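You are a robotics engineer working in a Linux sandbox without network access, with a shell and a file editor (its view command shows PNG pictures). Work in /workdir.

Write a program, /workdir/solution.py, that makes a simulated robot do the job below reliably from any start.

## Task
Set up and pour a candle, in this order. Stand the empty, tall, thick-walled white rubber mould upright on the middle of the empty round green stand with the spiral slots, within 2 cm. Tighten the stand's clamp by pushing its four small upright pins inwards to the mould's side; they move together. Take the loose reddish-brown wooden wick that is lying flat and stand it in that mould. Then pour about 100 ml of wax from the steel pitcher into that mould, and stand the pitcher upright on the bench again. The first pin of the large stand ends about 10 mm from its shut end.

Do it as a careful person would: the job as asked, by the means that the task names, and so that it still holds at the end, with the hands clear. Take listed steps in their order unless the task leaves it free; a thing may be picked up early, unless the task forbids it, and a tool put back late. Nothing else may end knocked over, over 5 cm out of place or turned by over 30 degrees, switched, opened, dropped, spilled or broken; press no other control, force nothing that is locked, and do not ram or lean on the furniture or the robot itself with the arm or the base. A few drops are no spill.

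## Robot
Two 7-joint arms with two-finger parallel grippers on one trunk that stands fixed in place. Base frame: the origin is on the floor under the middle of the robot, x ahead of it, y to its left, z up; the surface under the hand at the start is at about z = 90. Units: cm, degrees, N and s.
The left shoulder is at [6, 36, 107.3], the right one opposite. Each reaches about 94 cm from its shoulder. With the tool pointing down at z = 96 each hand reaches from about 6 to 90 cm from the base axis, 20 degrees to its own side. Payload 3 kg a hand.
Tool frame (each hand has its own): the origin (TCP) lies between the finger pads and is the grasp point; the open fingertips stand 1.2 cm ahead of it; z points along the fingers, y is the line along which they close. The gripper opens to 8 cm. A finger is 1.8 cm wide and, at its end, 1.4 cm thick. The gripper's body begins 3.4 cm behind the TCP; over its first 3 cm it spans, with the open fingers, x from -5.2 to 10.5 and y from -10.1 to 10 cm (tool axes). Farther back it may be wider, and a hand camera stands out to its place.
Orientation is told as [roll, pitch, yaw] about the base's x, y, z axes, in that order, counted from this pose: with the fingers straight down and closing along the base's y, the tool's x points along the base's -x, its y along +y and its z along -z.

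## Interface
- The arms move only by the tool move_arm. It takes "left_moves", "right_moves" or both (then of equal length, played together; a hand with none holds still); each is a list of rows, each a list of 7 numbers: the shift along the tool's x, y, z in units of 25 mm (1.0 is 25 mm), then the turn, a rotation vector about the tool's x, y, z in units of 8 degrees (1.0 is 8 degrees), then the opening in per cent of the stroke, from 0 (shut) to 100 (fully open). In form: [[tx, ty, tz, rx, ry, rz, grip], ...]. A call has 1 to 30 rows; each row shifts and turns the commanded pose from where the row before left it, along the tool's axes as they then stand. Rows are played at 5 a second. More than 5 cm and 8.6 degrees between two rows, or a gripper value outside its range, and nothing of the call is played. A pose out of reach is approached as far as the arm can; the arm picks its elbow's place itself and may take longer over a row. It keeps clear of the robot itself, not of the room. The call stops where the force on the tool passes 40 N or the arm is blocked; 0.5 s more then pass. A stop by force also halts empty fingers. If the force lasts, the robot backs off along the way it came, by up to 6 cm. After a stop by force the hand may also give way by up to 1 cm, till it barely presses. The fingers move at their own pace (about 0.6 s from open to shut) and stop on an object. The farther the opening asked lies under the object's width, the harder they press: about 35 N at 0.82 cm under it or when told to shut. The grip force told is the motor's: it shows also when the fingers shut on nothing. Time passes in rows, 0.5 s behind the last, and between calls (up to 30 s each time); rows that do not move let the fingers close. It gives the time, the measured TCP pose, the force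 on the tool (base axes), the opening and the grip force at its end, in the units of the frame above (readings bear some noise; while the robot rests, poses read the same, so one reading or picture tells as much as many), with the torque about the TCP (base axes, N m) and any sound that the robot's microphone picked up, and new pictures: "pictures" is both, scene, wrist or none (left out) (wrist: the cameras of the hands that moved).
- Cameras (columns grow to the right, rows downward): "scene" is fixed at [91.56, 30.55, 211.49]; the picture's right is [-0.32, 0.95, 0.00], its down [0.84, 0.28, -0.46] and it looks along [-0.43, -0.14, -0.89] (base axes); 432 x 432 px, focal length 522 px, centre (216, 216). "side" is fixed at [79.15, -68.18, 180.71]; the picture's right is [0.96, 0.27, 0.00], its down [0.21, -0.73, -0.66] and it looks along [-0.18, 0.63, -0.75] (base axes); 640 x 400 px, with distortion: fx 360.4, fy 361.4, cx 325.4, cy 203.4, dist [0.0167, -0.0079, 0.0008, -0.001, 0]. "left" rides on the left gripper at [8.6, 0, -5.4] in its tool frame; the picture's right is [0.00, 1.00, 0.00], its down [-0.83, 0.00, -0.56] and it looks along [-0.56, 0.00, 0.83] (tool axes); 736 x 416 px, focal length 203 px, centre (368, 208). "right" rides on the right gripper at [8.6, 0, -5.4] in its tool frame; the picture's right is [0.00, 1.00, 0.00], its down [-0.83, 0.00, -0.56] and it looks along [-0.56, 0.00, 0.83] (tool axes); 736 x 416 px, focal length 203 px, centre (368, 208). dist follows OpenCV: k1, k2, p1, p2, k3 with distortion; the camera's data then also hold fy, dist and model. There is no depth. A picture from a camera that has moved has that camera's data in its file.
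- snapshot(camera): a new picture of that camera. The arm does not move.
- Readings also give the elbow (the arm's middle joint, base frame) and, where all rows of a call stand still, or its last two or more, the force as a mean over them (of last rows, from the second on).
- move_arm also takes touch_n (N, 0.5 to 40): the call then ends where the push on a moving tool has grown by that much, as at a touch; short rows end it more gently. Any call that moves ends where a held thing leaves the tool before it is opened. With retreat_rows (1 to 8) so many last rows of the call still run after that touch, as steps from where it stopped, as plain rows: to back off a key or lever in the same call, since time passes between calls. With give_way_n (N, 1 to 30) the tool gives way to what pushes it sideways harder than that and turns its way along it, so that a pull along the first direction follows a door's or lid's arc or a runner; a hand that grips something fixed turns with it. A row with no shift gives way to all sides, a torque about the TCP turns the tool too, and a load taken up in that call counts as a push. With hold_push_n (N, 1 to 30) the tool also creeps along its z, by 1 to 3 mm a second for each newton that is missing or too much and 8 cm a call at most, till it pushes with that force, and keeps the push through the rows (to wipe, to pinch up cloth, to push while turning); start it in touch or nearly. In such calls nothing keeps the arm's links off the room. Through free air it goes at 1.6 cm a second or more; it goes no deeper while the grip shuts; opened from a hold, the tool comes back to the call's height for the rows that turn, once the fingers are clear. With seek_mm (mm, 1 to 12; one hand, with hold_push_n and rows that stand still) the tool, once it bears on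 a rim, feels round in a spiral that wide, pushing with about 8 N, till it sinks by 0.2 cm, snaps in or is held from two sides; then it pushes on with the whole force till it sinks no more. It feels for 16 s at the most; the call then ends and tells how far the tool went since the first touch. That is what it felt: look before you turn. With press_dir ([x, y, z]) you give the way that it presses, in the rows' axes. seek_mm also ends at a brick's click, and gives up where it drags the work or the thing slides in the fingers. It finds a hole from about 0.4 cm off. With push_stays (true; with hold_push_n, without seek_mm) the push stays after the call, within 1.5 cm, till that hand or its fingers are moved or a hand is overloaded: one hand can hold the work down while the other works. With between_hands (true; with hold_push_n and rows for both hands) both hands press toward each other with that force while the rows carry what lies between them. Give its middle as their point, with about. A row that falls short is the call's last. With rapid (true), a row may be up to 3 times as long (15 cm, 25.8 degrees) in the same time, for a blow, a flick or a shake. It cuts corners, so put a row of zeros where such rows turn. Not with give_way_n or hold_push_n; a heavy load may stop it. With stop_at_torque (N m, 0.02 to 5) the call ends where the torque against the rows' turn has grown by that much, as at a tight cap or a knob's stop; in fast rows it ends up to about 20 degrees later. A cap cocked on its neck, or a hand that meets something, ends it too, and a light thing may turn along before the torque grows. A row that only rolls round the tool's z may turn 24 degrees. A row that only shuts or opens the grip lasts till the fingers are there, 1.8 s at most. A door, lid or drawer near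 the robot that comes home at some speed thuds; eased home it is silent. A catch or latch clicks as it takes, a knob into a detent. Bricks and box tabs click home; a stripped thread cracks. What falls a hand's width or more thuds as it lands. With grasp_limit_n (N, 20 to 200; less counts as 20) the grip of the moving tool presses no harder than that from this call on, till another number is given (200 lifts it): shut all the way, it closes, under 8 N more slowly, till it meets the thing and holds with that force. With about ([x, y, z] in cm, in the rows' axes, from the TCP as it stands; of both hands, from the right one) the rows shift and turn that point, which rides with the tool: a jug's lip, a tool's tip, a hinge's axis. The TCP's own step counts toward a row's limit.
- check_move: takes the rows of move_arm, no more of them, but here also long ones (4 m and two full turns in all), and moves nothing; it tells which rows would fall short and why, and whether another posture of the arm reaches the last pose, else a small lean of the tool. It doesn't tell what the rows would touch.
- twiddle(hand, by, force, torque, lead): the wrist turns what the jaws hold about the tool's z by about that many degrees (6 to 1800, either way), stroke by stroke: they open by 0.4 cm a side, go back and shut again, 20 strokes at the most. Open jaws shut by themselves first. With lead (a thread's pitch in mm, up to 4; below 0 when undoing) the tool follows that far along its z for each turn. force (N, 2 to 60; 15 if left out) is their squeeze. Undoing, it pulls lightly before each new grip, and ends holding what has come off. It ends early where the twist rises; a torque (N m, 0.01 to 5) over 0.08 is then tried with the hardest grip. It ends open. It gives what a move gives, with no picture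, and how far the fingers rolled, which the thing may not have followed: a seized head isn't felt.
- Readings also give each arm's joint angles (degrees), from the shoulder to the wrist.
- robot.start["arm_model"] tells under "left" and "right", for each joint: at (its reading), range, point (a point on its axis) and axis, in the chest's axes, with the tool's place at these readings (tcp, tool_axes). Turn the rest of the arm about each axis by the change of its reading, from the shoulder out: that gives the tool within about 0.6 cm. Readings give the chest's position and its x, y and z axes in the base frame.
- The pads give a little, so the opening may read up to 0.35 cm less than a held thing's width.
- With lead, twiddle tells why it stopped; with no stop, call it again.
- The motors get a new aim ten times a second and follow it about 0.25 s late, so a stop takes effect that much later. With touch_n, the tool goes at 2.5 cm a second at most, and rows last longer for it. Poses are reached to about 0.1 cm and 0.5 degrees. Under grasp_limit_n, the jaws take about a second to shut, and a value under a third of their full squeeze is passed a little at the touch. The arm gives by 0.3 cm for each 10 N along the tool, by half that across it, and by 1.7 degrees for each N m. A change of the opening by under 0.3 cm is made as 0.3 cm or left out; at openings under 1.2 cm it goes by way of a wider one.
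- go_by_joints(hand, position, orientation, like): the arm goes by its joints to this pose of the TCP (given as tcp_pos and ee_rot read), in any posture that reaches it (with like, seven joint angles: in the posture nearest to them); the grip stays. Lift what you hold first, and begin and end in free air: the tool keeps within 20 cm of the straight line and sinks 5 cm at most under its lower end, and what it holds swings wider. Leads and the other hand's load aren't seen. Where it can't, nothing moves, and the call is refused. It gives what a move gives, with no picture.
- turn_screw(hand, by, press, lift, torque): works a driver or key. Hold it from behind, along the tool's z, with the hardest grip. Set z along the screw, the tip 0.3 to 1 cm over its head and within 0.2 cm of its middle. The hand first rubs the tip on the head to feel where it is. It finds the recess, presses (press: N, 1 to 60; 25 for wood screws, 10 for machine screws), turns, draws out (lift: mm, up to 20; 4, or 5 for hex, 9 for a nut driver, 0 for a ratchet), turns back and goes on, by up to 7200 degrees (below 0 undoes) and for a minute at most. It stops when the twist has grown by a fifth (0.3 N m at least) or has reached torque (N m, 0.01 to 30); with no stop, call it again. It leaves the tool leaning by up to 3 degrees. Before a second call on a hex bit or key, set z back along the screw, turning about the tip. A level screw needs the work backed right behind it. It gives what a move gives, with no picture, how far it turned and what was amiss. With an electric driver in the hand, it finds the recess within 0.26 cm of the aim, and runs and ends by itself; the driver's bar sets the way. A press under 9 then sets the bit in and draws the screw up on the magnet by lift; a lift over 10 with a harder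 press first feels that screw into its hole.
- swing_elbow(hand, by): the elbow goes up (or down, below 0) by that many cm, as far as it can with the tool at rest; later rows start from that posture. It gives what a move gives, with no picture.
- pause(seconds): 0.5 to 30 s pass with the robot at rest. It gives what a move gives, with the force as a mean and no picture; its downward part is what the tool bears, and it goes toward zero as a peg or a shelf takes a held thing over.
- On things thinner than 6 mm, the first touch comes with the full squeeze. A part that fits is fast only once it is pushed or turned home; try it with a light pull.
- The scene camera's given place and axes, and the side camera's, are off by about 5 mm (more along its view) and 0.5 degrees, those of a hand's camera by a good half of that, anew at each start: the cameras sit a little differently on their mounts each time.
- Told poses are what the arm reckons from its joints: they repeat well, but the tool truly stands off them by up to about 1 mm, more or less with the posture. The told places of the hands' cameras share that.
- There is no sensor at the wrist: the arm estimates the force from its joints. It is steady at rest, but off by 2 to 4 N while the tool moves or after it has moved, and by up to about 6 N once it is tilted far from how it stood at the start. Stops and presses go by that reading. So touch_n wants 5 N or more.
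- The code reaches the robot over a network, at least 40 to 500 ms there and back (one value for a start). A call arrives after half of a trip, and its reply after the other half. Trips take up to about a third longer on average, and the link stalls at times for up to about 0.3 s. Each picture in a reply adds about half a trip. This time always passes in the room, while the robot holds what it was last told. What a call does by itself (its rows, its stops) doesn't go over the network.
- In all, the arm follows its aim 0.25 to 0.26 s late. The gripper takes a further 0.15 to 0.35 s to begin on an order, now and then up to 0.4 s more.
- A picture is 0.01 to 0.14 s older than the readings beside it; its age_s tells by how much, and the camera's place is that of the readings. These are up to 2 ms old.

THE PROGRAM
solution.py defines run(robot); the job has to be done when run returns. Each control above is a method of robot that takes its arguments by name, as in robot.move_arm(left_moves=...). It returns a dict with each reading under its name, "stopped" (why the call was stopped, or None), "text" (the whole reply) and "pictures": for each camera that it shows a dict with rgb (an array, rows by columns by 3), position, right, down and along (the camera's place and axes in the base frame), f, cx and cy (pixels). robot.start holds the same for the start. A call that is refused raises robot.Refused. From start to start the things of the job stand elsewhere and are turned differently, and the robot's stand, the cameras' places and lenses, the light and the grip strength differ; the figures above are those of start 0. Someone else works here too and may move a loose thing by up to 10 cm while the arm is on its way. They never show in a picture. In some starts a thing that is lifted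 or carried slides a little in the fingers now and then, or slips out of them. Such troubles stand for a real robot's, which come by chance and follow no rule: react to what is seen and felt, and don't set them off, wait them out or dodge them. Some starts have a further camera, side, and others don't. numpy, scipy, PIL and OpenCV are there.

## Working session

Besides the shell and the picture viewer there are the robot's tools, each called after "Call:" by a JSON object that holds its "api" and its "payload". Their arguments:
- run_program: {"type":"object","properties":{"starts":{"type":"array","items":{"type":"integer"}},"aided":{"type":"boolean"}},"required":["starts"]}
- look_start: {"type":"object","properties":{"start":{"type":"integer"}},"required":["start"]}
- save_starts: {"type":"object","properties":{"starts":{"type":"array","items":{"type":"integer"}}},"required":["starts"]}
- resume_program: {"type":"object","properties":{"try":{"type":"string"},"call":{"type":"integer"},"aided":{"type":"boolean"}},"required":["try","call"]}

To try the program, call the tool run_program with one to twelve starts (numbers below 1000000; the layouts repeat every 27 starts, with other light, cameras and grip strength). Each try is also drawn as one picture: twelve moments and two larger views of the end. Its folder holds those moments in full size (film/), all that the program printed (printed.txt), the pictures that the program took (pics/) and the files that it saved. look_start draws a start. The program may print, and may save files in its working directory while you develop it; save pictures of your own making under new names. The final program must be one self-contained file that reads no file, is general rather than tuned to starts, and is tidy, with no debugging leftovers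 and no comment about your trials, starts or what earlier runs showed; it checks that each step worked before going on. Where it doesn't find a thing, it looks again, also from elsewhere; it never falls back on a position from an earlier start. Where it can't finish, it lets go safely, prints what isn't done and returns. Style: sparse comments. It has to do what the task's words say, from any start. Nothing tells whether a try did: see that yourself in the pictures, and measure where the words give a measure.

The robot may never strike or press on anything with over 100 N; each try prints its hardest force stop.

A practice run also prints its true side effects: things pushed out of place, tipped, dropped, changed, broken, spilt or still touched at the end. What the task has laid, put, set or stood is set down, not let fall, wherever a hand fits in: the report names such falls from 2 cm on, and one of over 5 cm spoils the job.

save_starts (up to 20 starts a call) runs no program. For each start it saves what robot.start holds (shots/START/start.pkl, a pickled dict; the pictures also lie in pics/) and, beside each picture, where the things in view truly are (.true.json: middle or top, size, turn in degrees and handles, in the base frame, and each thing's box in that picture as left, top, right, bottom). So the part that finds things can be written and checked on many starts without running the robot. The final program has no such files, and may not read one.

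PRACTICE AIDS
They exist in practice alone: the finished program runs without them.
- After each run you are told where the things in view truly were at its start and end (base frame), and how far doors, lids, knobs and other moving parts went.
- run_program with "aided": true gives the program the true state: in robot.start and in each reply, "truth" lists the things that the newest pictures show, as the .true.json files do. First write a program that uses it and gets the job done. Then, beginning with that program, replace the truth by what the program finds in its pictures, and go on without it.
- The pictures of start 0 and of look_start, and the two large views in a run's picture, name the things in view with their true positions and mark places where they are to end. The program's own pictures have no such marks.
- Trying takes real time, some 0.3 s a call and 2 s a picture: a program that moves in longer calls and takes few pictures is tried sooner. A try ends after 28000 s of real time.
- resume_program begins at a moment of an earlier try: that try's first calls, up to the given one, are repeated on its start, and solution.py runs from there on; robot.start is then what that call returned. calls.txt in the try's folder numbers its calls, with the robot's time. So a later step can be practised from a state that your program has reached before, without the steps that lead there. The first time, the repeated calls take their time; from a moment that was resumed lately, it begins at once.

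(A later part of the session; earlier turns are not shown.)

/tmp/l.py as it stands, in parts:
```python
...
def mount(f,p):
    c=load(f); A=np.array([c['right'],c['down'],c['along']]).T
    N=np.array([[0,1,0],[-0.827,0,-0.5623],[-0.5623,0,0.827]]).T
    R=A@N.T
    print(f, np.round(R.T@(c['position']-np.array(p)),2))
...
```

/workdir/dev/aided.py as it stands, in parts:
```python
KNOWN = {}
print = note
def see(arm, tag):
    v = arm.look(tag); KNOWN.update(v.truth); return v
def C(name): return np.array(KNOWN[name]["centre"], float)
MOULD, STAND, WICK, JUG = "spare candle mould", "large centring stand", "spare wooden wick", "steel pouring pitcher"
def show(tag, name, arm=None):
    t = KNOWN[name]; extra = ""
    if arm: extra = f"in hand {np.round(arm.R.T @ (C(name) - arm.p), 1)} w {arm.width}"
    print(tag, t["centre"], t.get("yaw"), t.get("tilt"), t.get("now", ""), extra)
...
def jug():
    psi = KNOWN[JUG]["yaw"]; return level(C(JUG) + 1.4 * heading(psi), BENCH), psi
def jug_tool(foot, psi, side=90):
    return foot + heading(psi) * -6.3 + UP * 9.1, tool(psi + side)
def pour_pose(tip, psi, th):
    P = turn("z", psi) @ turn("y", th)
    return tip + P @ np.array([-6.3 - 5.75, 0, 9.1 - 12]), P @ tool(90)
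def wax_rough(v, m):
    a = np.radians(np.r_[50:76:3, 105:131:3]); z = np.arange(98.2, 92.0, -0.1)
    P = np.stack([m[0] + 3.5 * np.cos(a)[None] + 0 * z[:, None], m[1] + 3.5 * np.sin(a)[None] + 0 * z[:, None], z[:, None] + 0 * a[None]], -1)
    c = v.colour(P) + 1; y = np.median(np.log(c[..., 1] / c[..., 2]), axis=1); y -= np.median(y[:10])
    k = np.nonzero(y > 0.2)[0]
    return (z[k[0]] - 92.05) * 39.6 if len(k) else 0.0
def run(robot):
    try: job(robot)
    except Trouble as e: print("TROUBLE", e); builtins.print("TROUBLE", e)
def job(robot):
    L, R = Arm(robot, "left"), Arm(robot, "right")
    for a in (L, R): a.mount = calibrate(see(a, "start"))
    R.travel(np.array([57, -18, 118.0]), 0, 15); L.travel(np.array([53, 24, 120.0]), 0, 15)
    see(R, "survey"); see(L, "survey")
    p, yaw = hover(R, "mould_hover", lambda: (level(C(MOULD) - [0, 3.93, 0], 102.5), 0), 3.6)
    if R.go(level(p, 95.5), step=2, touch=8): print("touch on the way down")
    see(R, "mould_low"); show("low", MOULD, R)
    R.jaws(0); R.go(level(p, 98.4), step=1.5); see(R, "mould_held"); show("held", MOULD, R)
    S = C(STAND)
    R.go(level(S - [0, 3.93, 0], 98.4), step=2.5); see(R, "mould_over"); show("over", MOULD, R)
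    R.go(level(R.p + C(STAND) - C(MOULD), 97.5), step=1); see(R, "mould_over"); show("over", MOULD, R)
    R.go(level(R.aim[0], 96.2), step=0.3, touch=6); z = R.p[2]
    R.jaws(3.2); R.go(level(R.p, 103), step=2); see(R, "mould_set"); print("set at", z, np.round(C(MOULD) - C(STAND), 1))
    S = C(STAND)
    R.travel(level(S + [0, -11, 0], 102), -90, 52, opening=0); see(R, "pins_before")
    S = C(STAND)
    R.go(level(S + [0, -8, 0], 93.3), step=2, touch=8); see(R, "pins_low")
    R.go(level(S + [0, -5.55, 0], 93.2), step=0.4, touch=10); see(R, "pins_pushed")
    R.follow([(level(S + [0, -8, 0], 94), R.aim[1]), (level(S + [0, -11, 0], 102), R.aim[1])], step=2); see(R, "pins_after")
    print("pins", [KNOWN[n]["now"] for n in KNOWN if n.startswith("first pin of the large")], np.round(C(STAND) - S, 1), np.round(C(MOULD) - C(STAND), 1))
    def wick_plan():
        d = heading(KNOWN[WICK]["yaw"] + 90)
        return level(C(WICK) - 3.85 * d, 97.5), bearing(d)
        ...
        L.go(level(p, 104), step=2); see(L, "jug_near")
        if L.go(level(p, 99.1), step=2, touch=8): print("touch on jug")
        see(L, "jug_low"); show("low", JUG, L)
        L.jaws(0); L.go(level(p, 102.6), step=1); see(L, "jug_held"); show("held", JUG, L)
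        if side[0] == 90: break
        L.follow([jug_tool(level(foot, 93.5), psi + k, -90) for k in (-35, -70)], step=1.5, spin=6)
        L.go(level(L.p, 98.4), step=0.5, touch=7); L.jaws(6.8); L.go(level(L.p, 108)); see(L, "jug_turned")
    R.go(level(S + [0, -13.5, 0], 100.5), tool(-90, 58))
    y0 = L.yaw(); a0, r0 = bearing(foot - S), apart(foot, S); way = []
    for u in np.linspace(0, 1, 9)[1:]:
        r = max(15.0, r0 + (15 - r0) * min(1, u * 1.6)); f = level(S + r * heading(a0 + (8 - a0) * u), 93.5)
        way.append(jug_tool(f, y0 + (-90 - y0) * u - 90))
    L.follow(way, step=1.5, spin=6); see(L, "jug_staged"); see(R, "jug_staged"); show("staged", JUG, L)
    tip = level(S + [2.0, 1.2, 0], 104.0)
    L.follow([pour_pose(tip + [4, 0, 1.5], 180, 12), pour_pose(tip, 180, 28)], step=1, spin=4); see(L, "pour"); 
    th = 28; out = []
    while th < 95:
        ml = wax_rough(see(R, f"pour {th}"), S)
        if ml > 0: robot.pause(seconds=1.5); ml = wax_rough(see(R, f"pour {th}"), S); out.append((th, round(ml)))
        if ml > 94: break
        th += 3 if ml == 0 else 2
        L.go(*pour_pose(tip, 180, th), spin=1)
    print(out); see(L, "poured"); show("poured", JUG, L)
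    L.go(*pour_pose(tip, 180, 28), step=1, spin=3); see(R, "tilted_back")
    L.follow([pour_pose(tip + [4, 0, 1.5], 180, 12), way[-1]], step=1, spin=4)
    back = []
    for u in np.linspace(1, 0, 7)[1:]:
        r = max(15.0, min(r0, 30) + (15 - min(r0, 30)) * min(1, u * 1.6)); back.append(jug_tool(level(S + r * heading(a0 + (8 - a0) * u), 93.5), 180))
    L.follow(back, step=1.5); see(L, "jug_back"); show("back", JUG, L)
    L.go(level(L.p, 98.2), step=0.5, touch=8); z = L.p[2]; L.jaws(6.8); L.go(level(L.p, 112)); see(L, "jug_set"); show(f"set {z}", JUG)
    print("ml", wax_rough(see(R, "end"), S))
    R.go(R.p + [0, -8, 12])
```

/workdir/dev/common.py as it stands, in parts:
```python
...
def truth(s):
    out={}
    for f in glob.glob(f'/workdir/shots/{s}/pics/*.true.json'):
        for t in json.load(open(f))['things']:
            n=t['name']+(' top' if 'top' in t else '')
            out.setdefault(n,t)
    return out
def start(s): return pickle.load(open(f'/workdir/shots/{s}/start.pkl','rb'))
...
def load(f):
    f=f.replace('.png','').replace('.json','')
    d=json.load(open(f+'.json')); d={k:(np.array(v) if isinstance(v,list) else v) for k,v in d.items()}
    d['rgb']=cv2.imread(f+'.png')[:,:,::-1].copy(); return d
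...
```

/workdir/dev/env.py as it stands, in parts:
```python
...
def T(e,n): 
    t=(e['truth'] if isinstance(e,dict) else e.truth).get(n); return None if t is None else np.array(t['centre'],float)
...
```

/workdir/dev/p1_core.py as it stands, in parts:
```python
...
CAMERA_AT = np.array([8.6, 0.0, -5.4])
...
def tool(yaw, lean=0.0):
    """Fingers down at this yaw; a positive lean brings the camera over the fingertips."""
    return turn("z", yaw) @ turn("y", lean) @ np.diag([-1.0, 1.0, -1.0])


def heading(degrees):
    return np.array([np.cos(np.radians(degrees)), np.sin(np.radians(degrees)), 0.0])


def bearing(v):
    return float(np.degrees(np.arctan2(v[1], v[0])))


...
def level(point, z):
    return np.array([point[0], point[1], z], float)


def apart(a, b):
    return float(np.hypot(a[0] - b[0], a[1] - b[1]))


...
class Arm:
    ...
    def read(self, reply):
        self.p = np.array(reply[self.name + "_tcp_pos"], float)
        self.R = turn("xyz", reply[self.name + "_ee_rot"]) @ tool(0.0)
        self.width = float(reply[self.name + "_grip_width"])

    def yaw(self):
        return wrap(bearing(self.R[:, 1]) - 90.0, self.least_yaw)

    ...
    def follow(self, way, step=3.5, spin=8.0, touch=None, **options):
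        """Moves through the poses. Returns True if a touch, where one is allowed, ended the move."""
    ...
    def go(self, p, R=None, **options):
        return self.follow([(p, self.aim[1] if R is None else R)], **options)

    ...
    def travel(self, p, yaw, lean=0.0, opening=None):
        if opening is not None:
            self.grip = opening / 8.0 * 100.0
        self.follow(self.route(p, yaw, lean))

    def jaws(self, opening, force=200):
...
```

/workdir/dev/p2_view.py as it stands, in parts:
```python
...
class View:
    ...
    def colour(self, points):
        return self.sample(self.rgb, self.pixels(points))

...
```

View /workdir/view/a.png

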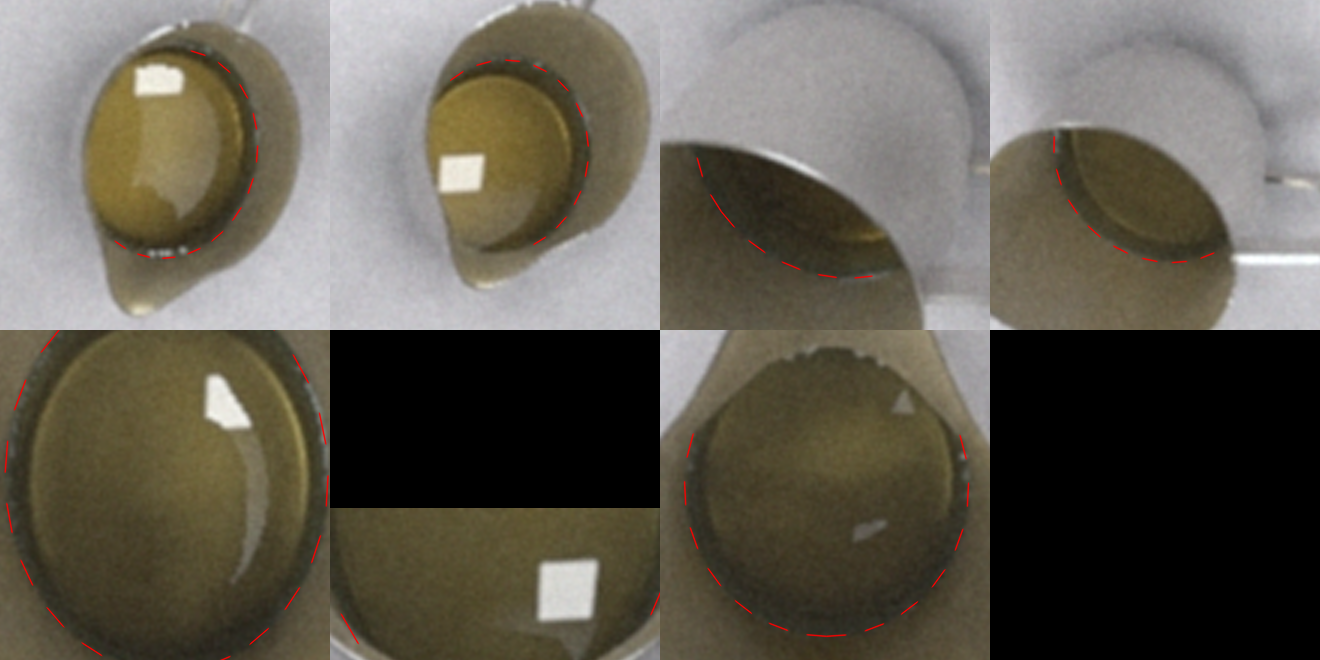

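```bash
cd /workdir; python3 - <<'E'
s=open('dev/aided.py').read()
a=s.index('def wax_rough'); b=s.index('def run(robot)')
s=s[:a]+'''def wall(v, m):
    a = np.radians(np.r_[54:72:2, 110:128:2]); z = np.arange(98, 90.8, -0.04)
    P = np.stack([m[0] + 3.52 * np.cos(a)[None] + 0 * z[:, None], m[1] + 3.52 * np.sin(a)[None] + 0 * z[:, None], z[:, None] + 0 * a[None]], -1)
    return z, np.log(v.colour(P) + 1)
def wax_rough(v, m, ref):
    z, c = wall(v, m); d = np.median(c - ref, axis=1)[:, 0]
    g = d[:-6] - d[6:]; k = g.argmax()
    return max((z[k + 3] - 92.2) * 39, 1) if g[k] > 0.06 else 0.0
def top(arm, c, tag, z=116, yaw=0):
    arm.travel(level(c, z) - tool(yaw, 25) @ CAMERA_AT, yaw, 25); return see(arm, tag)
'''+s[b:]
s=s.replace('''    see(R, "survey"); see(L, "survey")
''','''    see(R, "survey"); see(L, "survey")
    L.travel(level(C(STAND) + [-2, 32, 0], 120), 0, 15); see(L, "parked")
    top(R, C(STAND), "stand_top", 112)
    rng = np.random.default_rng(int(abs(R.mount[0]) * 1e5)); off = rng.uniform(0, 0.2) * heading(rng.uniform(0, 360))
''')
s=s.replace('R.go(level(R.p + C(STAND) - C(MOULD), 97.5), step=1)','R.go(level(S - [0, 3.88, 0] + off, 97.5), step=1)')
s=s.replace('''print("set at", z, np.round(C(MOULD) - C(STAND), 1))
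''','''print("set at", z, np.round(C(MOULD) - C(STAND), 1), np.round(off, 2))
    top(R, S, "set_top"); top(R, S, "set_top2", 122)
''')
s=s.replace('1.4 * heading(psi)','1.3 * heading(psi)')
a=s.index('    y0 = L.yaw()')
s=s[:a]+'''    y0 = L.yaw(); a0, r0 = bearing(foot - S), apart(foot, S); way = []
    for u in np.linspace(0, 1, 9)[1:]:
        r = max(15.0, r0 + (15 - r0) * min(1, u * 1.3)); f = level(S + r * heading(a0 + (55 - a0) * u), 93.5)
        way.append(jug_tool(f, y0 + (-90 - y0) * u - 90))
    L.follow(way, step=1.5, spin=6); see(L, "jug_staged"); see(R, "jug_staged"); show("staged", JUG, L)
    tip = level(S + [0.9, 1.0, 0], 104.0); mid = pour_pose(level(S + [3.5, 6, 0], 105.5), 180, 20)
    L.follow([mid, pour_pose(tip, 180, 33)], step=1, spin=4); see(L, "pour")
    ref = wall(see(R, "empty"), S)[1]
    L.go(*pour_pose(tip, 180, 45), spin=2)
    th = 45; out = []; last = 0
    while th < 95:
        ml = wax_rough(see(R, f"pour {th}"), S, ref); rate = ml - last; last = ml
        if ml > 0: out.append((th, round(ml)))
        if ml + 0.7 * rate > 98: break
        if ml > 30 and rate > max((100 - ml) / 4, 2.5): robot.pause(seconds=0.8); continue
        th += 1.5 if ml < 30 else 1 if ml < 60 else 0.5
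        L.go(*pour_pose(tip, 180, th), spin=1)
    print(out)
    L.go(*pour_pose(tip, 180, 33), step=1.5, spin=4); see(L, "poured"); show("poured", JUG, L); see(R, "tilted_back")
    L.follow([mid, way[-1]], step=1, spin=4)
    back = []
    for u in np.linspace(1, 0, 7)[1:]:
        r = max(15.0, min(r0, 30) + (15 - min(r0, 30)) * min(1, u * 1.3)); back.append(jug_tool(level(S + r * heading(a0 + (55 - a0) * u), 93.5), 180))
    L.follow(back, step=1.5); see(L, "jug_back"); show("back", JUG, L)
    L.go(level(L.p, 98.2), step=0.5, touch=8); z = L.p[2]; L.jaws(6.8); L.go(level(L.p, 112)); see(L, "jug_set"); show(f"set {z}", JUG)
    print("ml", wax_rough(see(R, "end"), S, ref))
    R.go(R.p + [0, -8, 12])
'''
open('dev/aided.py','w').write(s)
E
cat dev/p1_core.py dev/p2_view.py dev/log.py dev/aided.py > solution.py; python3 -c "import ast;ast.parse(open('solution.py').read())"
```

```text
(no output)
```

Call:
{"api": "run_program", "payload": {"starts": [3,4,5,6,7,8], "aided": true}}

```text
start 3: the program ran to its end; ended at 9 s after 9 calls; force stops 0; side effects: none; picture: runs/017_start3/film.png
truly, at the start (base frame, cm): spare candle mould middle [64.0, -17.0, 93.5], turned -90.0 degrees; large centring stand top [60.0, 5.0, 91.5], turned -95.0 degrees; spare wooden wick middle [50.0, -2.6, 90.4], turned 0.0 degrees; steel pouring pitcher middle [53.5, 22.8, 96.0], turned 111.0 degrees; bench casting area top [78.5, 5.0, 90.0], turned -90.0 degrees; fourth pin of the large stand middle [54.4, 5.0, 91.9], slid to -0.5 (shut -0.6, open 1.9); large stand spiral plate middle [60.0, 4.9, 91.2], turned to -14.0 degrees (shut -14.0, open 51.0); large centring stand middle [60.0, 5.0, 90.4], turned -90.0 degrees; thank-you card middle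 [70.5, 32.5, 90.0], turned -96.0 degrees; small flat lid mould middle [77.3, 17.0, 90.5], turned -90.0 degrees; flat pot lid middle [76.8, 5.5, 90.3], turned -90.0 degrees; small candle middle [83.8, 24.7, 93.3], turned 10.0 degrees; ink pad middle [69.9, 45.5, 90.7], turned -90.0 degrees; knobbed disc casting middle [85.6, 8.2, 92.2], turned -66.0 degrees
truly, at the end (base frame, cm): spare candle mould middle [64.0, -17.0, 93.5], turned -90.0 degrees; large centring stand top [60.0, 5.0, 91.5], turned -95.0 degrees; first pin of the large stand middle [60.0, -0.7, 91.9], slid to -0.5 (shut -0.6, open 1.9); spare wooden wick middle [50.0, -2.6, 90.4], turned 0.0 degrees; steel pouring pitcher middle [53.5, 22.8, 96.0], turned 111.0 degrees; bench casting area top [78.5, 5.0, 90.0], turned -90.0 degrees; second pin of the large stand middle [65.6, 4.9, 91.9], slid to -0.5 (shut -0.6, open 1.9); large stand spiral plate middle [60.0, 4.9, 91.2], turned to -14.0 degrees (shut -14.0, open 51.0); large centring stand middle [60.0, 5.0, 90.4], turned -90.0 degrees; fourth pin of the large stand middle [54.4, 5.0, 91.9], slid to -0.5 (shut -0.6, open 1.9); third pin of the large stand middle [60.0, 10.6, 91.9], slid to -0.5 (shut -0.6, open 1.9); flat pot lid middle [76.8, 5.5, 90.3], turned -90.0 degrees; flat disc casting middle [80.2, -5.9, 91.2], turned -90.0 degrees; large flat lid mould middle [80.2, -5.9, 90.7], turned -90.0 degrees; knobbed disc casting middle [85.6, 8.2, 92.2], turned -66.0 degrees; small flat lid mould middle [77.3, 17.0, 90.5], turned -90.0 degrees
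truly, parts that move: fourth pin of the large stand slides from -6 (shut) to 19 (open) mm: -5 at the start, -5 to -5 on the way, -5 at the end; large stand spiral plate turns from -14 (shut) to 51 (open) degrees: -14 at the start, -14 to -14 on the way, -14 at the end; first pin of the large stand slides from -6 (shut) to 19 (open) mm: -5 at the start, -5 to -5 on the way, -5 at the end; third pin of the large stand slides from -6 (shut) to 19 (open) mm: -5 at the start, -5 to -5 on the way, -5 at the end; second pin of the large stand slides from -6 (shut) to 19 (open) mm: -5 at the start, -5 to -5 on the way, -5 at the end; ink pad lid turns from 0 (shut) to 180 (open) degrees: 180 at the start, 180 to 180 on the way, 180 at the end
TROUBLE the right arm stopped short (out of reach)

start 4: the program ran to its end; ended at 164 s after 155 calls; force stops 0; side effects: none; picture: runs/017_start4/film.png
truly, at the start (base frame, cm): spare candle mould middle [56.0, -11.1, 93.5], turned -87.0 degrees; large centring stand top [50.0, 10.0, 91.5], turned -95.0 degrees; first pin of the large stand middle [50.0, 4.3, 91.9], slid to -0.5 (shut -0.6, open 1.9); spare wooden wick middle [40.0, 2.4, 90.4], turned 0.0 degrees; steel pouring pitcher middle [39.3, 43.3, 96.0], turned 123.0 degrees; bench casting area top [68.5, 10.0, 90.0], turned -90.0 degrees; small candle middle [73.8, 29.7, 93.3], turned 10.0 degrees; thank-you card middle [60.5, 37.5, 90.0], turned -96.0 degrees; small flat lid mould middle [67.3, 22.0, 90.5], turned -90.0 degrees; third pin of the large stand middle [50.0, 15.6, 91.9], slid to -0.5 (shut -0.6, open 1.9); wick bar middle [84.5, 33.4, 98.7], turned -91.0 degrees; wooden wick middle [84.5, 33.4, 98.4], turned -91.0 degrees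; second pin of the large stand middle [55.6, 9.9, 91.9], slid to -0.5 (shut -0.6, open 1.9); ink pad middle [59.9, 50.5, 90.7], turned -90.0 degrees; knobbed disc casting middle [75.6, 13.2, 92.2], turned -66.0 degrees; small candle mould middle [84.4, 33.7, 95.0], turned -104.0 degrees
truly, at the end (base frame, cm): spare candle mould middle [50.2, 10.4, 95.0], turned -67.0 degrees; large centring stand top [50.1, 10.4, 91.5], turned -73.0 degrees; spare wooden wick middle [50.2, 10.4, 98.4], turned 0.0 degrees; steel pouring pitcher middle [42.2, 38.8, 96.0], turned -179.0 degrees; bench casting area top [68.5, 10.0, 90.0], turned -90.0 degrees; thank-you card middle [60.5, 37.5, 90.0], turned -96.0 degrees; ink pad middle [59.9, 50.5, 90.7], turned -90.0 degrees; large stand spiral plate middle [50.1, 10.4, 91.2], turned to 8.9 degrees (shut -14.0, open 51.0); large centring stand middle [50.1, 10.4, 90.4], turned -91.0 degrees; flat disc casting middle [70.2, -0.9, 91.2], turned -90.0 degrees; large flat lid mould middle [70.2, -0.9, 90.7], turned -90.0 degrees; small candle wick middle [73.6, 29.6, 97.3], turned to 0.0 degrees (shut -85.0, open 68.0); ink pad lid middle [67.2, 50.5, 90.3], turned to 180.0 degrees (shut 0.0, open 180.0); small candle middle [73.8, 29.7, 93.3], turned 10.0 degrees; small flat lid mould middle [67.3, 22.0, 90.5], turned -90.0 degrees; flat pot lid middle [66.8, 10.5, 90.3], turned -90.0 degrees
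truly, parts that move: first pin of the large stand slides from -6 (shut) to 19 (open) mm: -5 at the start, -5 to 3.2 on the way, 3.2 at the end; third pin of the large stand slides from -6 (shut) to 19 (open) mm: -5 at the start, -5 to 3.2 on the way, 3.2 at the end; second pin of the large stand slides from -6 (shut) to 19 (open) mm: -5 at the start, -5 to 3.2 on the way, 3.2 at the end; vibrating plate slides from -2 (shut) to 5 (open) mm: 0 at the start, 0 to 0 on the way, 0 at the end; large stand spiral plate turns from -14 (shut) to 51 (open) degrees: -14 at the start, -14 to 9 on the way, 8.9 at the end; fourth pin of the large stand slides from -6 (shut) to 19 (open) mm: -5 at the start, -5 to 3.2 on the way, 3.2 at the end; ink pad lid turns from 0 (shut) to 180 (open) degrees: 180 at the start, 180 to 180 on the way, 180 at the end; vibrator switch turns from 0 (shut) to 50 (open) degrees: -0 at the start, -0 to -0 on the way, -0 at the end

start 5: the program ran to its end; ended at 35 s after 29 calls; force stops 0; side effects: none; picture: runs/017_start5/film.png
truly, at the start (base frame, cm): spare candle mould middle [57.1, -11.6, 93.5], turned 177.0 degrees; large centring stand top [55.0, 5.0, 91.5], turned -95.0 degrees; first pin of the large stand middle [55.0, -0.7, 91.9], slid to -0.5 (shut -0.6, open 1.9); spare wooden wick middle [45.0, -2.6, 90.4], turned 0.0 degrees; steel pouring pitcher middle [50.7, 42.7, 96.0], turned 3.0 degrees; bench casting area top [73.5, 5.0, 90.0], turned -90.0 degrees; third pin of the large stand middle [55.0, 10.6, 91.9], slid to -0.5 (shut -0.6, open 1.9); vibrating plate middle [72.0, -51.0, 98.9], slid to 0.0 (shut -0.2, open 0.5); fourth pin of the large stand middle [49.4, 5.0, 91.9], slid to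 -0.5 (shut -0.6, open 1.9); large stand spiral plate middle [55.0, 4.9, 91.2], turned to -14.0 degrees (shut -14.0, open 51.0); second pin of the large stand middle [60.6, 4.9, 91.9], slid to -0.5 (shut -0.6, open 1.9); large finned lid mould middle [84.3, -16.7, 92.0], turned -98.0 degrees; large centring stand middle [55.0, 5.0, 90.4], turned -90.0 degrees; flat disc casting middle [75.2, -5.9, 91.2], turned -90.0 degrees; vibrator switch middle [62.5, -52.0, 92.9], turned to -0.0 degrees (shut 0.0, open 50.0); vibrating table middle [72.0, -51.0, 93.5], turned -90.0 degrees
truly, at the end (base frame, cm): spare candle mould middle [55.1, 4.9, 95.0], turned 177.0 degrees; large centring stand top [55.0, 5.0, 91.5], turned -95.0 degrees; first pin of the large stand middle [55.0, -0.6, 91.9], slid to -0.5 (shut -0.6, open 1.9); spare wooden wick middle [45.0, -2.6, 90.4], turned 0.0 degrees; steel pouring pitcher middle [50.7, 42.7, 96.0], turned 3.0 degrees; bench casting area top [73.5, 5.0, 90.0], turned -90.0 degrees; second pin of the large stand middle [60.7, 5.0, 91.9], slid to -0.5 (shut -0.6, open 1.9); large stand spiral plate middle [55.1, 5.0, 91.2], turned to -14.0 degrees (shut -14.0, open 51.0); third pin of the large stand middle [55.1, 10.7, 91.9], slid to -0.5 (shut -0.6, open 1.9); large centring stand middle [55.0, 5.0, 90.4], turned -90.0 degrees; fourth pin of the large stand middle [49.4, 5.1, 91.9], slid to -0.5 (shut -0.6, open 1.9); flat pot lid middle [71.8, 5.5, 90.3], turned -90.0 degrees; small flat lid mould middle [72.3, 17.0, 90.5], turned -90.0 degrees; flat disc casting middle [75.2, -5.9, 91.2], turned -90.0 degrees; knobbed disc casting middle [80.6, 8.2, 92.2], turned -66.0 degrees; large flat lid mould middle [75.2, -5.9, 90.7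], turned -90.0 degrees
truly, parts that move: first pin of the large stand slides from -6 (shut) to 19 (open) mm: -5 at the start, -5 to -5 on the way, -5 at the end; third pin of the large stand slides from -6 (shut) to 19 (open) mm: -5 at the start, -5 to -5 on the way, -5 at the end; vibrating plate slides from -2 (shut) to 5 (open) mm: 0 at the start, 0 to 0 on the way, 0 at the end; fourth pin of the large stand slides from -6 (shut) to 19 (open) mm: -5 at the start, -5 to -5 on the way, -5 at the end; large stand spiral plate turns from -14 (shut) to 51 (open) degrees: -14 at the start, -14 to -14 on the way, -14 at the end; second pin of the large stand slides from -6 (shut) to 19 (open) mm: -5 at the start, -5 to -5 on the way, -5 at the end; vibrator switch turns from 0 (shut) to 50 (open) degrees: -0 at the start, -0 to -0 on the way, -0 at the end; ink pad lid turns from 0 (shut) to 180 (open) degrees: 180 at the start, 180 to 180 on the way, 180 at the end
TROUBLE the right arm stopped short (out of reach)

start 6: the program crashed; ended at 6 s after 6 calls; force stops 0; side effects: none; picture: runs/017_start6/film.png
truly, at the start (base frame, cm): spare candle mould middle [52.7, -14.5, 93.5], turned -174.0 degrees; large centring stand top [50.0, 5.0, 91.5], turned -95.0 degrees; first pin of the large stand middle [50.0, -0.7, 91.9], slid to -0.5 (shut -0.6, open 1.9); spare wooden wick middle [40.0, -2.6, 90.4], turned 0.0 degrees; steel pouring pitcher middle [49.1, 23.5, 96.0], turned 93.0 degrees; bench casting area top [68.5, 5.0, 90.0], turned -90.0 degrees; vibrating plate middle [67.0, -51.0, 98.9], slid to 0.0 (shut -0.2, open 0.5); third pin of the large stand middle [50.0, 10.6, 91.9], slid to -0.5 (shut -0.6, open 1.9); small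 candle middle [73.8, 24.7, 93.3], turned 10.0 degrees; vibrating table middle [67.0, -51.0, 93.5], turned -90.0 degrees; small flat lid mould middle [67.3, 17.0, 90.5], turned -90.0 degrees; vibrator switch middle [57.5, -52.0, 92.9], turned to -0.0 degrees (shut 0.0, open 50.0); second pin of the large stand middle [55.6, 4.9, 91.9], slid to -0.5 (shut -0.6, open 1.9); thank-you card middle [60.5, 32.5, 90.0], turned -96.0 degrees; wick bar middle [84.5, 28.4, 98.7], turned -91.0 degrees; large stand spiral plate middle [50.0, 4.9, 91.2], turned to -14.0 degrees (shut -14.0, open 51.0)
truly, at the end (base frame, cm): spare candle mould middle [52.7, -14.5, 93.5], turned -174.0 degrees; large centring stand top [50.0, 5.0, 91.5], turned -95.0 degrees; first pin of the large stand middle [50.0, -0.7, 91.9], slid to -0.5 (shut -0.6, open 1.9); spare wooden wick middle [40.0, -2.6, 90.4], turned 0.0 degrees; steel pouring pitcher middle [49.1, 23.5, 96.0], turned 93.0 degrees; bench casting area top [68.5, 5.0, 90.0], turned -90.0 degrees; third pin of the large stand middle [50.0, 10.6, 91.9], slid to -0.5 (shut -0.6, open 1.9); thank-you card middle [60.5, 32.5, 90.0], turned -96.0 degrees; flat disc casting middle [70.2, -5.9, 91.2], turned -90.0 degrees; large flat lid mould middle [70.2, -5.9, 90.7], turned -90.0 degrees; small flat lid mould middle [67.3, 17.0, 90.5], turned -90.0 degrees; small candle middle [73.8, 24.7, 93.3], turned 10.0 degrees; large finned lid mould middle [79.3, -16.7, 92.0], turned -98.0 degrees; second pin of the large stand middle [55.6, 4.9, 91.9], slid to -0.5 (shut -0.6, open 1.9); large stand spiral plate middle [50.0, 4.9, 91.2], turned to -14.0 degrees (shut -14.0, open 51.0); fourth pin of the large stand middle [44.4, 5.0, 91.9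], slid to -0.5 (shut -0.6, open 1.9)
truly, parts that move: first pin of the large stand slides from -6 (shut) to 19 (open) mm: -5 at the start, -5 to -5 on the way, -5 at the end; vibrating plate slides from -2 (shut) to 5 (open) mm: 0 at the start, 0 to 0 on the way, 0 at the end; third pin of the large stand slides from -6 (shut) to 19 (open) mm: -5 at the start, -5 to -5 on the way, -5 at the end; vibrator switch turns from 0 (shut) to 50 (open) degrees: -0 at the start, -0 to -0 on the way, -0 at the end; second pin of the large stand slides from -6 (shut) to 19 (open) mm: -5 at the start, -5 to -5 on the way, -5 at the end; large stand spiral plate turns from -14 (shut) to 51 (open) degrees: -14 at the start, -14 to -14 on the way, -14 at the end; fourth pin of the large stand slides from -6 (shut) to 19 (open) mm: -5 at the start, -5 to -5 on the way, -5 at the end
Traceback (most recent call last):
  File "solution.py", line 460, in run
    try: job(robot)
         ~~~^^^^^^^
  File "solution.py", line 467, in job
    L.travel(level(C(STAND) + [-2, 32, 0], 120), 0, 15); see(L, "parked")
                   ~^^^^^^^
  File "solution.py", line 429, in C
    def C(name): return np.array(KNOWN[name]["centre"], float)
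                                 ~~~~~^^^^^^
KeyError: 'large centring stand'

start 7: the program ran to its end; ended at 39 s after 29 calls; force stops 0; side effects: none; picture: runs/017_start7/film.png
truly, at the start (base frame, cm): spare candle mould middle [61.1, -27.1, 93.5], turned 86.0 degrees; large centring stand top [55.0, 5.0, 91.5], turned -95.0 degrees; first pin of the large stand middle [55.0, -0.7, 91.9], slid to -0.5 (shut -0.6, open 1.9); spare wooden wick middle [45.0, -2.6, 90.4], turned 0.0 degrees; steel pouring pitcher middle [51.0, 46.7, 96.0], turned -73.0 degrees; bench casting area top [73.5, 5.0, 90.0], turned -90.0 degrees; third pin of the large stand middle [55.0, 10.6, 91.9], slid to -0.5 (shut -0.6, open 1.9); small flat lid mould middle [72.3, 17.0, 90.5], turned -90.0 degrees; small candle middle [78.8, 24.7, 93.3], turned 10.0 degrees; second pin of the large stand middle [60.6, 4.9, 91.9], slid to -0.5 (shut -0.6, open 1.9); thank-you card middle [65.5, 32.5, 90.0], turned -96.0 degrees; large stand spiral plate middle [55.0, 4.9, 91.2], turned to -14.0 degrees (shut -14.0, open 51.0); fourth pin of the large stand middle [49.4, 5.0, 91.9], slid to -0.5 (shut -0.6, open 1.9); large centring stand middle [55.0, 5.0, 90.4], turned -90.0 degrees; flat pot lid middle [71.8, 5.5, 90.3], turned -90.0 degrees; knobbed disc casting middle [80.6, 8.2, 92.2], turned -66.0 degrees
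truly, at the end (base frame, cm): spare candle mould middle [55.0, 4.7, 95.0], turned 87.0 degrees; large centring stand top [55.0, 5.0, 91.5], turned -96.0 degrees; first pin of the large stand middle [55.0, -0.6, 91.9], slid to -0.5 (shut -0.6, open 1.9); spare wooden wick middle [45.0, -2.6, 90.4], turned 0.0 degrees; steel pouring pitcher middle [51.0, 46.7, 96.0], turned -73.0 degrees; bench casting area top [73.5, 5.0, 90.0], turned -90.0 degrees; second pin of the large stand middle [60.7, 5.0, 91.9], slid to -0.5 (shut -0.6, open 1.9); large stand spiral plate middle [55.1, 5.0, 91.2], turned to -14.0 degrees (shut -14.0, open 51.0); third pin of the large stand middle [55.1, 10.7, 91.9], slid to -0.5 (shut -0.6, open 1.9); large centring stand middle [55.0, 5.0, 90.4], turned -91.0 degrees; fourth pin of the large stand middle [49.4, 5.1, 91.9], slid to -0.5 (shut -0.6, open 1.9); flat pot lid middle [71.8, 5.5, 90.3], turned -90.0 degrees; small flat lid mould middle [72.3, 17.0, 90.5], turned -90.0 degrees; flat disc casting middle [75.2, -5.9, 91.2], turned -90.0 degrees; knobbed disc casting middle [80.6, 8.2, 92.2], turned -66.0 degrees; large flat lid mould middle [75.2, -5.9, 90.7], turned -90.0 degrees
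truly, parts that move: first pin of the large stand slides from -6 (shut) to 19 (open) mm: -5 at the start, -5 to -5 on the way, -5 at the end; third pin of the large stand slides from -6 (shut) to 19 (open) mm: -5 at the start, -5 to -5 on the way, -5 at the end; second pin of the large stand slides from -6 (shut) to 19 (open) mm: -5 at the start, -5 to -5 on the way, -5 at the end; large stand spiral plate turns from -14 (shut) to 51 (open) degrees: -14 at the start, -14 to -14 on the way, -14 at the end; fourth pin of the large stand slides from -6 (shut) to 19 (open) mm: -5 at the start, -5 to -5 on the way, -5 at the end; ink pad lid turns from 0 (shut) to 180 (open) degrees: 180 at the start, 180 to 180 on the way, 180 at the end; vibrating plate slides from -2 (shut) to 5 (open) mm: 0 at the start, 0 to 0 on the way, 0 at the end; vibrator switch turns from 0 (shut) to 50 (open) degrees: -0 at the start, -0 to -0 on the way, -0 at the end
TROUBLE the right arm stopped short (out of reach)

start 8: the program ran to its end; ended at 10 s after 9 calls; force stops 0; side effects: none; picture: runs/017_start8/film.png
truly, at the start (base frame, cm): spare candle mould middle [63.8, -24.7, 93.5], turned 173.0 degrees; large centring stand top [60.0, 5.0, 91.5], turned -95.0 degrees; spare wooden wick middle [50.0, -2.6, 90.4], turned 0.0 degrees; steel pouring pitcher middle [47.0, 35.4, 96.0], turned 62.0 degrees; bench casting area top [78.5, 5.0, 90.0], turned -90.0 degrees; fourth pin of the large stand middle [54.4, 5.0, 91.9], slid to -0.5 (shut -0.6, open 1.9); third pin of the large stand middle [60.0, 10.6, 91.9], slid to -0.5 (shut -0.6, open 1.9); large stand spiral plate middle [60.0, 4.9, 91.2], turned to -14.0 degrees (shut -14.0, open 51.0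); vibrating plate middle [77.0, -51.0, 98.9], slid to 0.0 (shut -0.2, open 0.5); large centring stand middle [60.0, 5.0, 90.4], turned -90.0 degrees; vibrator switch middle [67.5, -52.0, 92.9], turned to -0.0 degrees (shut 0.0, open 50.0)
truly, at the end (base frame, cm): spare candle mould middle [63.8, -24.7, 93.5], turned 173.0 degrees; large centring stand top [60.0, 5.0, 91.5], turned -95.0 degrees; first pin of the large stand middle [60.0, -0.7, 91.9], slid to -0.5 (shut -0.6, open 1.9); spare wooden wick middle [50.0, -2.6, 90.4], turned 0.0 degrees; steel pouring pitcher middle [47.0, 35.4, 96.0], turned 62.0 degrees; bench casting area top [78.5, 5.0, 90.0], turned -90.0 degrees; second pin of the large stand middle [65.6, 4.9, 91.9], slid to -0.5 (shut -0.6, open 1.9); large stand spiral plate middle [60.0, 4.9, 91.2], turned to -14.0 degrees (shut -14.0, open 51.0); large centring stand middle [60.0, 5.0, 90.4], turned -90.0 degrees; fourth pin of the large stand middle [54.4, 5.0, 91.9], slid to -0.5 (shut -0.6, open 1.9); third pin of the large stand middle [60.0, 10.6, 91.9], slid to -0.5 (shut -0.6, open 1.9); flat pot lid middle [76.8, 5.5, 90.3], turned -90.0 degrees; flat disc casting middle [80.2, -5.9, 91.2], turned -90.0 degrees; large flat lid mould middle [80.2, -5.9, 90.7], turned -90.0 degrees; knobbed disc casting middle [85.6, 8.2, 92.2], turned -66.0 degrees; small flat lid mould middle [77.3, 17.0, 90.5], turned -90.0 degrees
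truly, parts that move: fourth pin of the large stand slides from -6 (shut) to 19 (open) mm: -5 at the start, -5 to -5 on the way, -5 at the end; third pin of the large stand slides from -6 (shut) to 19 (open) mm: -5 at the start, -5 to -5 on the way, -5 at the end; large stand spiral plate turns from -14 (shut) to 51 (open) degrees: -14 at the start, -14 to -14 on the way, -14 at the end; vibrating plate slides from -2 (shut) to 5 (open) mm: 0 at the start, 0 to 0 on the way, 0 at the end; vibrator switch turns from 0 (shut) to 50 (open) degrees: -0 at the start, -0 to -0 on the way, -0 at the end; second pin of the large stand slides from -6 (shut) to 19 (open) mm: -5 at the start, -5 to -5 on the way, -5 at the end; first pin of the large stand slides from -6 (shut) to 19 (open) mm: -5 at the start, -5 to -5 on the way, -5 at the end; ink pad lid turns from 0 (shut) to 180 (open) degrees: 180 at the start, 180 to 180 on the way, 180 at the end
TROUBLE the right arm stopped short (out of reach)
```

```bash
cd /workdir; for s in 4 5 7; do echo == $s; cat runs/017_start$s/dev.txt; done; python3 - <<'E'
import sys; sys.path.insert(0,'dev')
from common import *
s=start(0); m=s['arm_model']
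for k in m: 
    print(k)
    for kk,v in m[k].items(): print('  ',kk,v)
E
tail -3 runs/017_start3/calls.txt
```

```text
== 4
low [56.0, -11.1, 93.5] -87.0 0  in hand [0.  3.9 2. ] w 3.55
held [56.0, -11.3, 96.3] -88.0 0  in hand [-0.1  3.7  2.1] w 0.89
over [50.2, 9.9, 96.4] -88.0 0  in hand [-0.1  3.7  2. ] w 0.89
over [50.2, 9.9, 95.5] -88.0 0  in hand [-0.1  3.8  2. ] w 0.89
set at 97.04 [0.3 0.  4.6] [0.05 0.03 0.  ]
pins [0.32] [0.1 0.4 0. ] [0.1 0.  4.6]
low [40.0, 2.4, 90.4] 0.0 93  in hand [-3.8 -0.   2.6] w 3.4
held [40.0, 2.3, 94.1] 0.0 93  in hand [-3.8 -0.   0.9] w 1.37
offer [42.1, 0.5, 107.5] 0.0 44  in hand [-3.8 -0.1  0.8] w 1.37
meet [42.1, 0.5, 107.4] 0.0 44  in hand [-3.8 -0.1  0.9] w 1.37
taken [42.1, 0.7, 107.3] 0.0 43  in hand [-0.1  0.1  5.5] w 0.04
over [50.2, 10.4, 106.0] 0.0 0  in hand [-0.1  0.   5.5] w 0.04
down [50.2, 10.4, 98.5] 0.0 0  in hand [0.  0.  5.5] w 0.04
stood 104.0 [50.2, 10.4, 98.4] 0.0 0  
low [39.3, 43.3, 96.0] 123.0 0  in hand [ 0.  -5.   3.1] w 6.77
held [39.5, 42.9, 99.2] 123.0 2  in hand [-0.  -4.6  3.3] w 4.51
staged [60.5, 22.8, 99.2] -180.0 1  in hand [ 0.1 -4.6  3.3] w 4.51
[(64.5, 1), (66.0, 20), (67.5, 41), (67.5, 66), (67.5, 70), (68.0, 76), (68.0, 81), (68.5, 81), (69.0, 83), (69.5, 87), (69.5, 94), (69.5, 94), (70.0, 97)]
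poured [60.7, 11.4, 102.8] -179.0 34  in hand [ 0.1 -4.6  3.4] w 4.51
back [42.2, 38.8, 99.3] -179.0 1  in hand [ 0.  -4.7  3.4] w 4.51
set 99.24 [42.2, 38.8, 96.0] -179.0 0  
ml 102.95999999998062
== 5
low [57.1, -11.6, 93.5] 177.0 0  in hand [0.  3.9 1.9] w 3.62
held [57.1, -11.7, 96.4] 177.0 0  in hand [0.  3.8 2. ] w 0.89
over [54.9, 4.9, 96.3] 177.0 0  in hand [0.1 3.9 2.1] w 0.89
over [55.1, 4.9, 95.4] 177.0 0  in hand [0.1 3.8 2.1] w 0.89
set at 97.01 [ 0.1 -0.1  4.6] [ 0.08 -0.02  0.  ]
TROUBLE the right arm stopped short (out of reach)
== 7
low [61.1, -27.1, 93.5] 86.0 0  in hand [-0.   3.9  2. ] w 3.57
held [61.1, -27.2, 96.4] 87.0 1  in hand [0.1 3.8 2. ] w 0.9
over [54.9, 4.9, 96.4] 87.0 0  in hand [-0.   3.8  2. ] w 0.9
over [55.0, 4.7, 95.5] 87.0 0  in hand [-0.   3.7  2. ] w 0.9
set at 96.99 [ 0.  -0.3  4.6] [ 0.04 -0.11  0.  ]
TROUBLE the right arm stopped short (out of reach)
left
   at [2.17, -13.38, 3.88, 111.33, 0.92, 81.97, 5.81]
   range [[-164.0, 164.0], [-99.0, 99.0], [-164.0, 164.0], [6.0, 174.0], [-164.0, 164.0], [-33.0, 179.0], [-209.0, 119.0]]
   point [[6.0, 36.0, 0.0], [6.0, 36.0, 0.0], [-1.31, 36.28, 30.74], [6.67, 35.42, 32.65], [45.63, 31.31, 35.48], [45.63, 31.31, 35.48], [54.4, 30.42, 24.79]]
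   axis [[0.0, 0.0, -1.0], [0.0379, 0.9993, 0.0], [0.2312, -0.0088, -0.9729], [0.1036, 0.9945, 0.0157], [-0.9852, 0.1005, 0.1389], [0.1014, 0.9948, -0.0002], [-0.0008, 0.0003, 1.0]]
   slides [False, False, False, False, False, False, False]
   tcp [54.4, 30.41, 14.79]
   tool_axes [[-1.0, 0.0002, -0.0008], [0.0002, 1.0, -0.0003], [0.0008, -0.0003, -1.0]]
right
   at [20.2, -10.1, 7.01, 101.26, 1.18, 88.75, 27.12]
   range [[-164.0, 164.0], [-99.0, 99.0], [-164.0, 164.0], [6.0, 174.0], [-164.0, 164.0], [-33.0, 179.0], [-209.0, 119.0]]
   point [[6.0, -36.0, 0.0], [6.0, -36.0, 0.0], [0.8, -37.91, 31.11], [8.02, -34.18, 32.55], [42.28, -16.47, 39.96], [42.28, -16.47, 39.96], [50.12, -12.47, 29.26]]
   axis [[0.0, 0.0, 1.0], [-0.3453, 0.9385, 0.0], [-0.1645, -0.0605, 0.9845], [-0.4555, 0.89, -0.0214], [0.8902, 0.4551, -0.0216], [-0.4552, 0.8904, -0.0009], [0.0005, -0.0007, -1.0]]
   slides [False, False, False, False, False, False, False]
   tcp [50.13, -12.48, 19.26]
   tool_axes [[-1.0, 0.0008, -0.0005], [0.0008, 1.0, -0.0007], [0.0005, -0.0007, -1.0]]
7 6.4 s move_arm
8 6.5 s snapshot
9 9.3 s move_arm
```

```bash
cd /workdir; cat > dev/ik.py <<'E'
import numpy as np, pickle
from scipy.spatial.transform import Rotation as Ro
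from scipy.optimize import least_squares
_M=pickle.load(open('/workdir/shots/0/start.pkl','rb'))['arm_model']
def fk(name,q):
    m=_M[name]; R=np.eye(3); t=np.zeros(3)
    for a,p,d in zip(m['axis'],m['point'],np.radians(np.array(q)-m['at'])):
        Q=Ro.from_rotvec(np.array(a)*d).as_matrix(); p=np.array(p); t=t+R@(p-Q@p); R=R@Q
    return R@m['tcp']+t+[0,0,107.3], R@np.array(m['tool_axes']).T
def ik(name,p,R,q0=None):
    m=_M[name]; lo,hi=np.array(m['range']).T; lo=lo+2; hi=hi-2; lo[3]=28; q0=np.clip(m['at'] if q0 is None else q0,lo+.1,hi-.1)
    def f(q):
        a,A=fk(name,q); return np.r_[a-p,np.degrees(Ro.from_matrix(A.T@R).as_rotvec())*0.3,(q-q0)*0.001]
    r=least_squares(f,q0,bounds=(lo,hi),max_nfev=40); return r.x,np.linalg.norm(r.fun[:6])
E
python3 - <<'E'
exec(open('/workdir/dev/env.py').read())
from ik import *
for S in ((50,0),(50,10),(55,5),(60,0),(60,5),(60,10)):
    o=[]
    for yaw,lean,z in ((0,25,112),(0,25,116),(-90,25,112),(-90,25,116),(-90,25,122),(-60,25,116)):
        q,e=ik('right',level(S,z)-tool(yaw,lean)@CAMERA_AT,tool(yaw,lean)); o.append(f"{e:.1f}/{q[3]:.0f}")
    q,e=ik('right',level(S,103)-[0,3.9,0],tool(0)); o.append(f"| {e:.1f}/{q[3]:.0f}")
    print(S,*o)
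from common import *
import collections
print(collections.Counter(tuple(np.round(truth(s)[STAND+' top']['top'][:2])) if STAND+' top' in truth(s) else None for s in range(27)))
E
```

```text
(50, 0) 0.0/85 0.0/81 0.0/133 0.0/131 0.0/125 0.0/115 | 0.0/122
(50, 10) 0.0/64 0.0/57 0.0/123 0.0/121 0.0/116 0.0/105 | 0.0/108
(55, 5) 0.0/57 0.0/49 0.0/120 0.0/118 0.0/112 0.0/100 | 0.0/107
(60, 0) 0.0/41 0.3/28 0.0/115 0.0/112 0.0/107 0.0/93 | 0.0/104
(60, 5) 1.1/28 1.7/28 0.0/110 0.0/108 0.0/102 0.0/88 | 0.0/97
(60, 10) 2.6/28 3.2/28 0.0/105 0.0/102 0.0/97 0.0/81 | 0.0/88
Counter({(np.float64(55.0), np.float64(5.0)): 7, (np.float64(60.0), np.float64(5.0)): 6, (np.float64(55.0), np.float64(0.0)): 5, (np.float64(55.0), np.float64(10.0)): 4, (np.float64(50.0), np.float64(10.0)): 3, (np.float64(50.0), np.float64(5.0)): 1, (np.float64(50.0), np.float64(0.0)): 1})
```

```bash
cd /workdir; python3 - <<'E'
s=open('dev/aided.py').read()
s=s.replace('def top(arm, c, tag, z=116, yaw=0)','def top(arm, c, tag, z=116, yaw=-90)')
s=s.replace('def C(name): return np.array(KNOWN[name]["centre"], float)','def C(name): return np.array(KNOWN[name]["centre"] if name in KNOWN else KNOWN[name + " top"]["top"], float)')
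s=s.replace('top(R, S, "set_top"); top(R, S, "set_top2", 122)','R.go(level(R.p, 110)); see(R, "set_high"); top(R, S, "set_top")')
s=s.replace('''z = R.p[2]
    R.jaws(3.2);''','''z = R.p[2]; see(R, "mould_down"); print("tcp", np.round(R.p - S, 2))
    R.jaws(3.2);''')
s=s.replace('''    def wick_plan():''','''    top(R, C(STAND), "pins_top")
    def wick_plan():''')
open('dev/aided.py','w').write(s)
E
cat dev/p1_core.py dev/p2_view.py dev/log.py dev/aided.py > solution.py; python3 -c "import ast;ast.parse(open('solution.py').read())"
```

```text
(no output)
```

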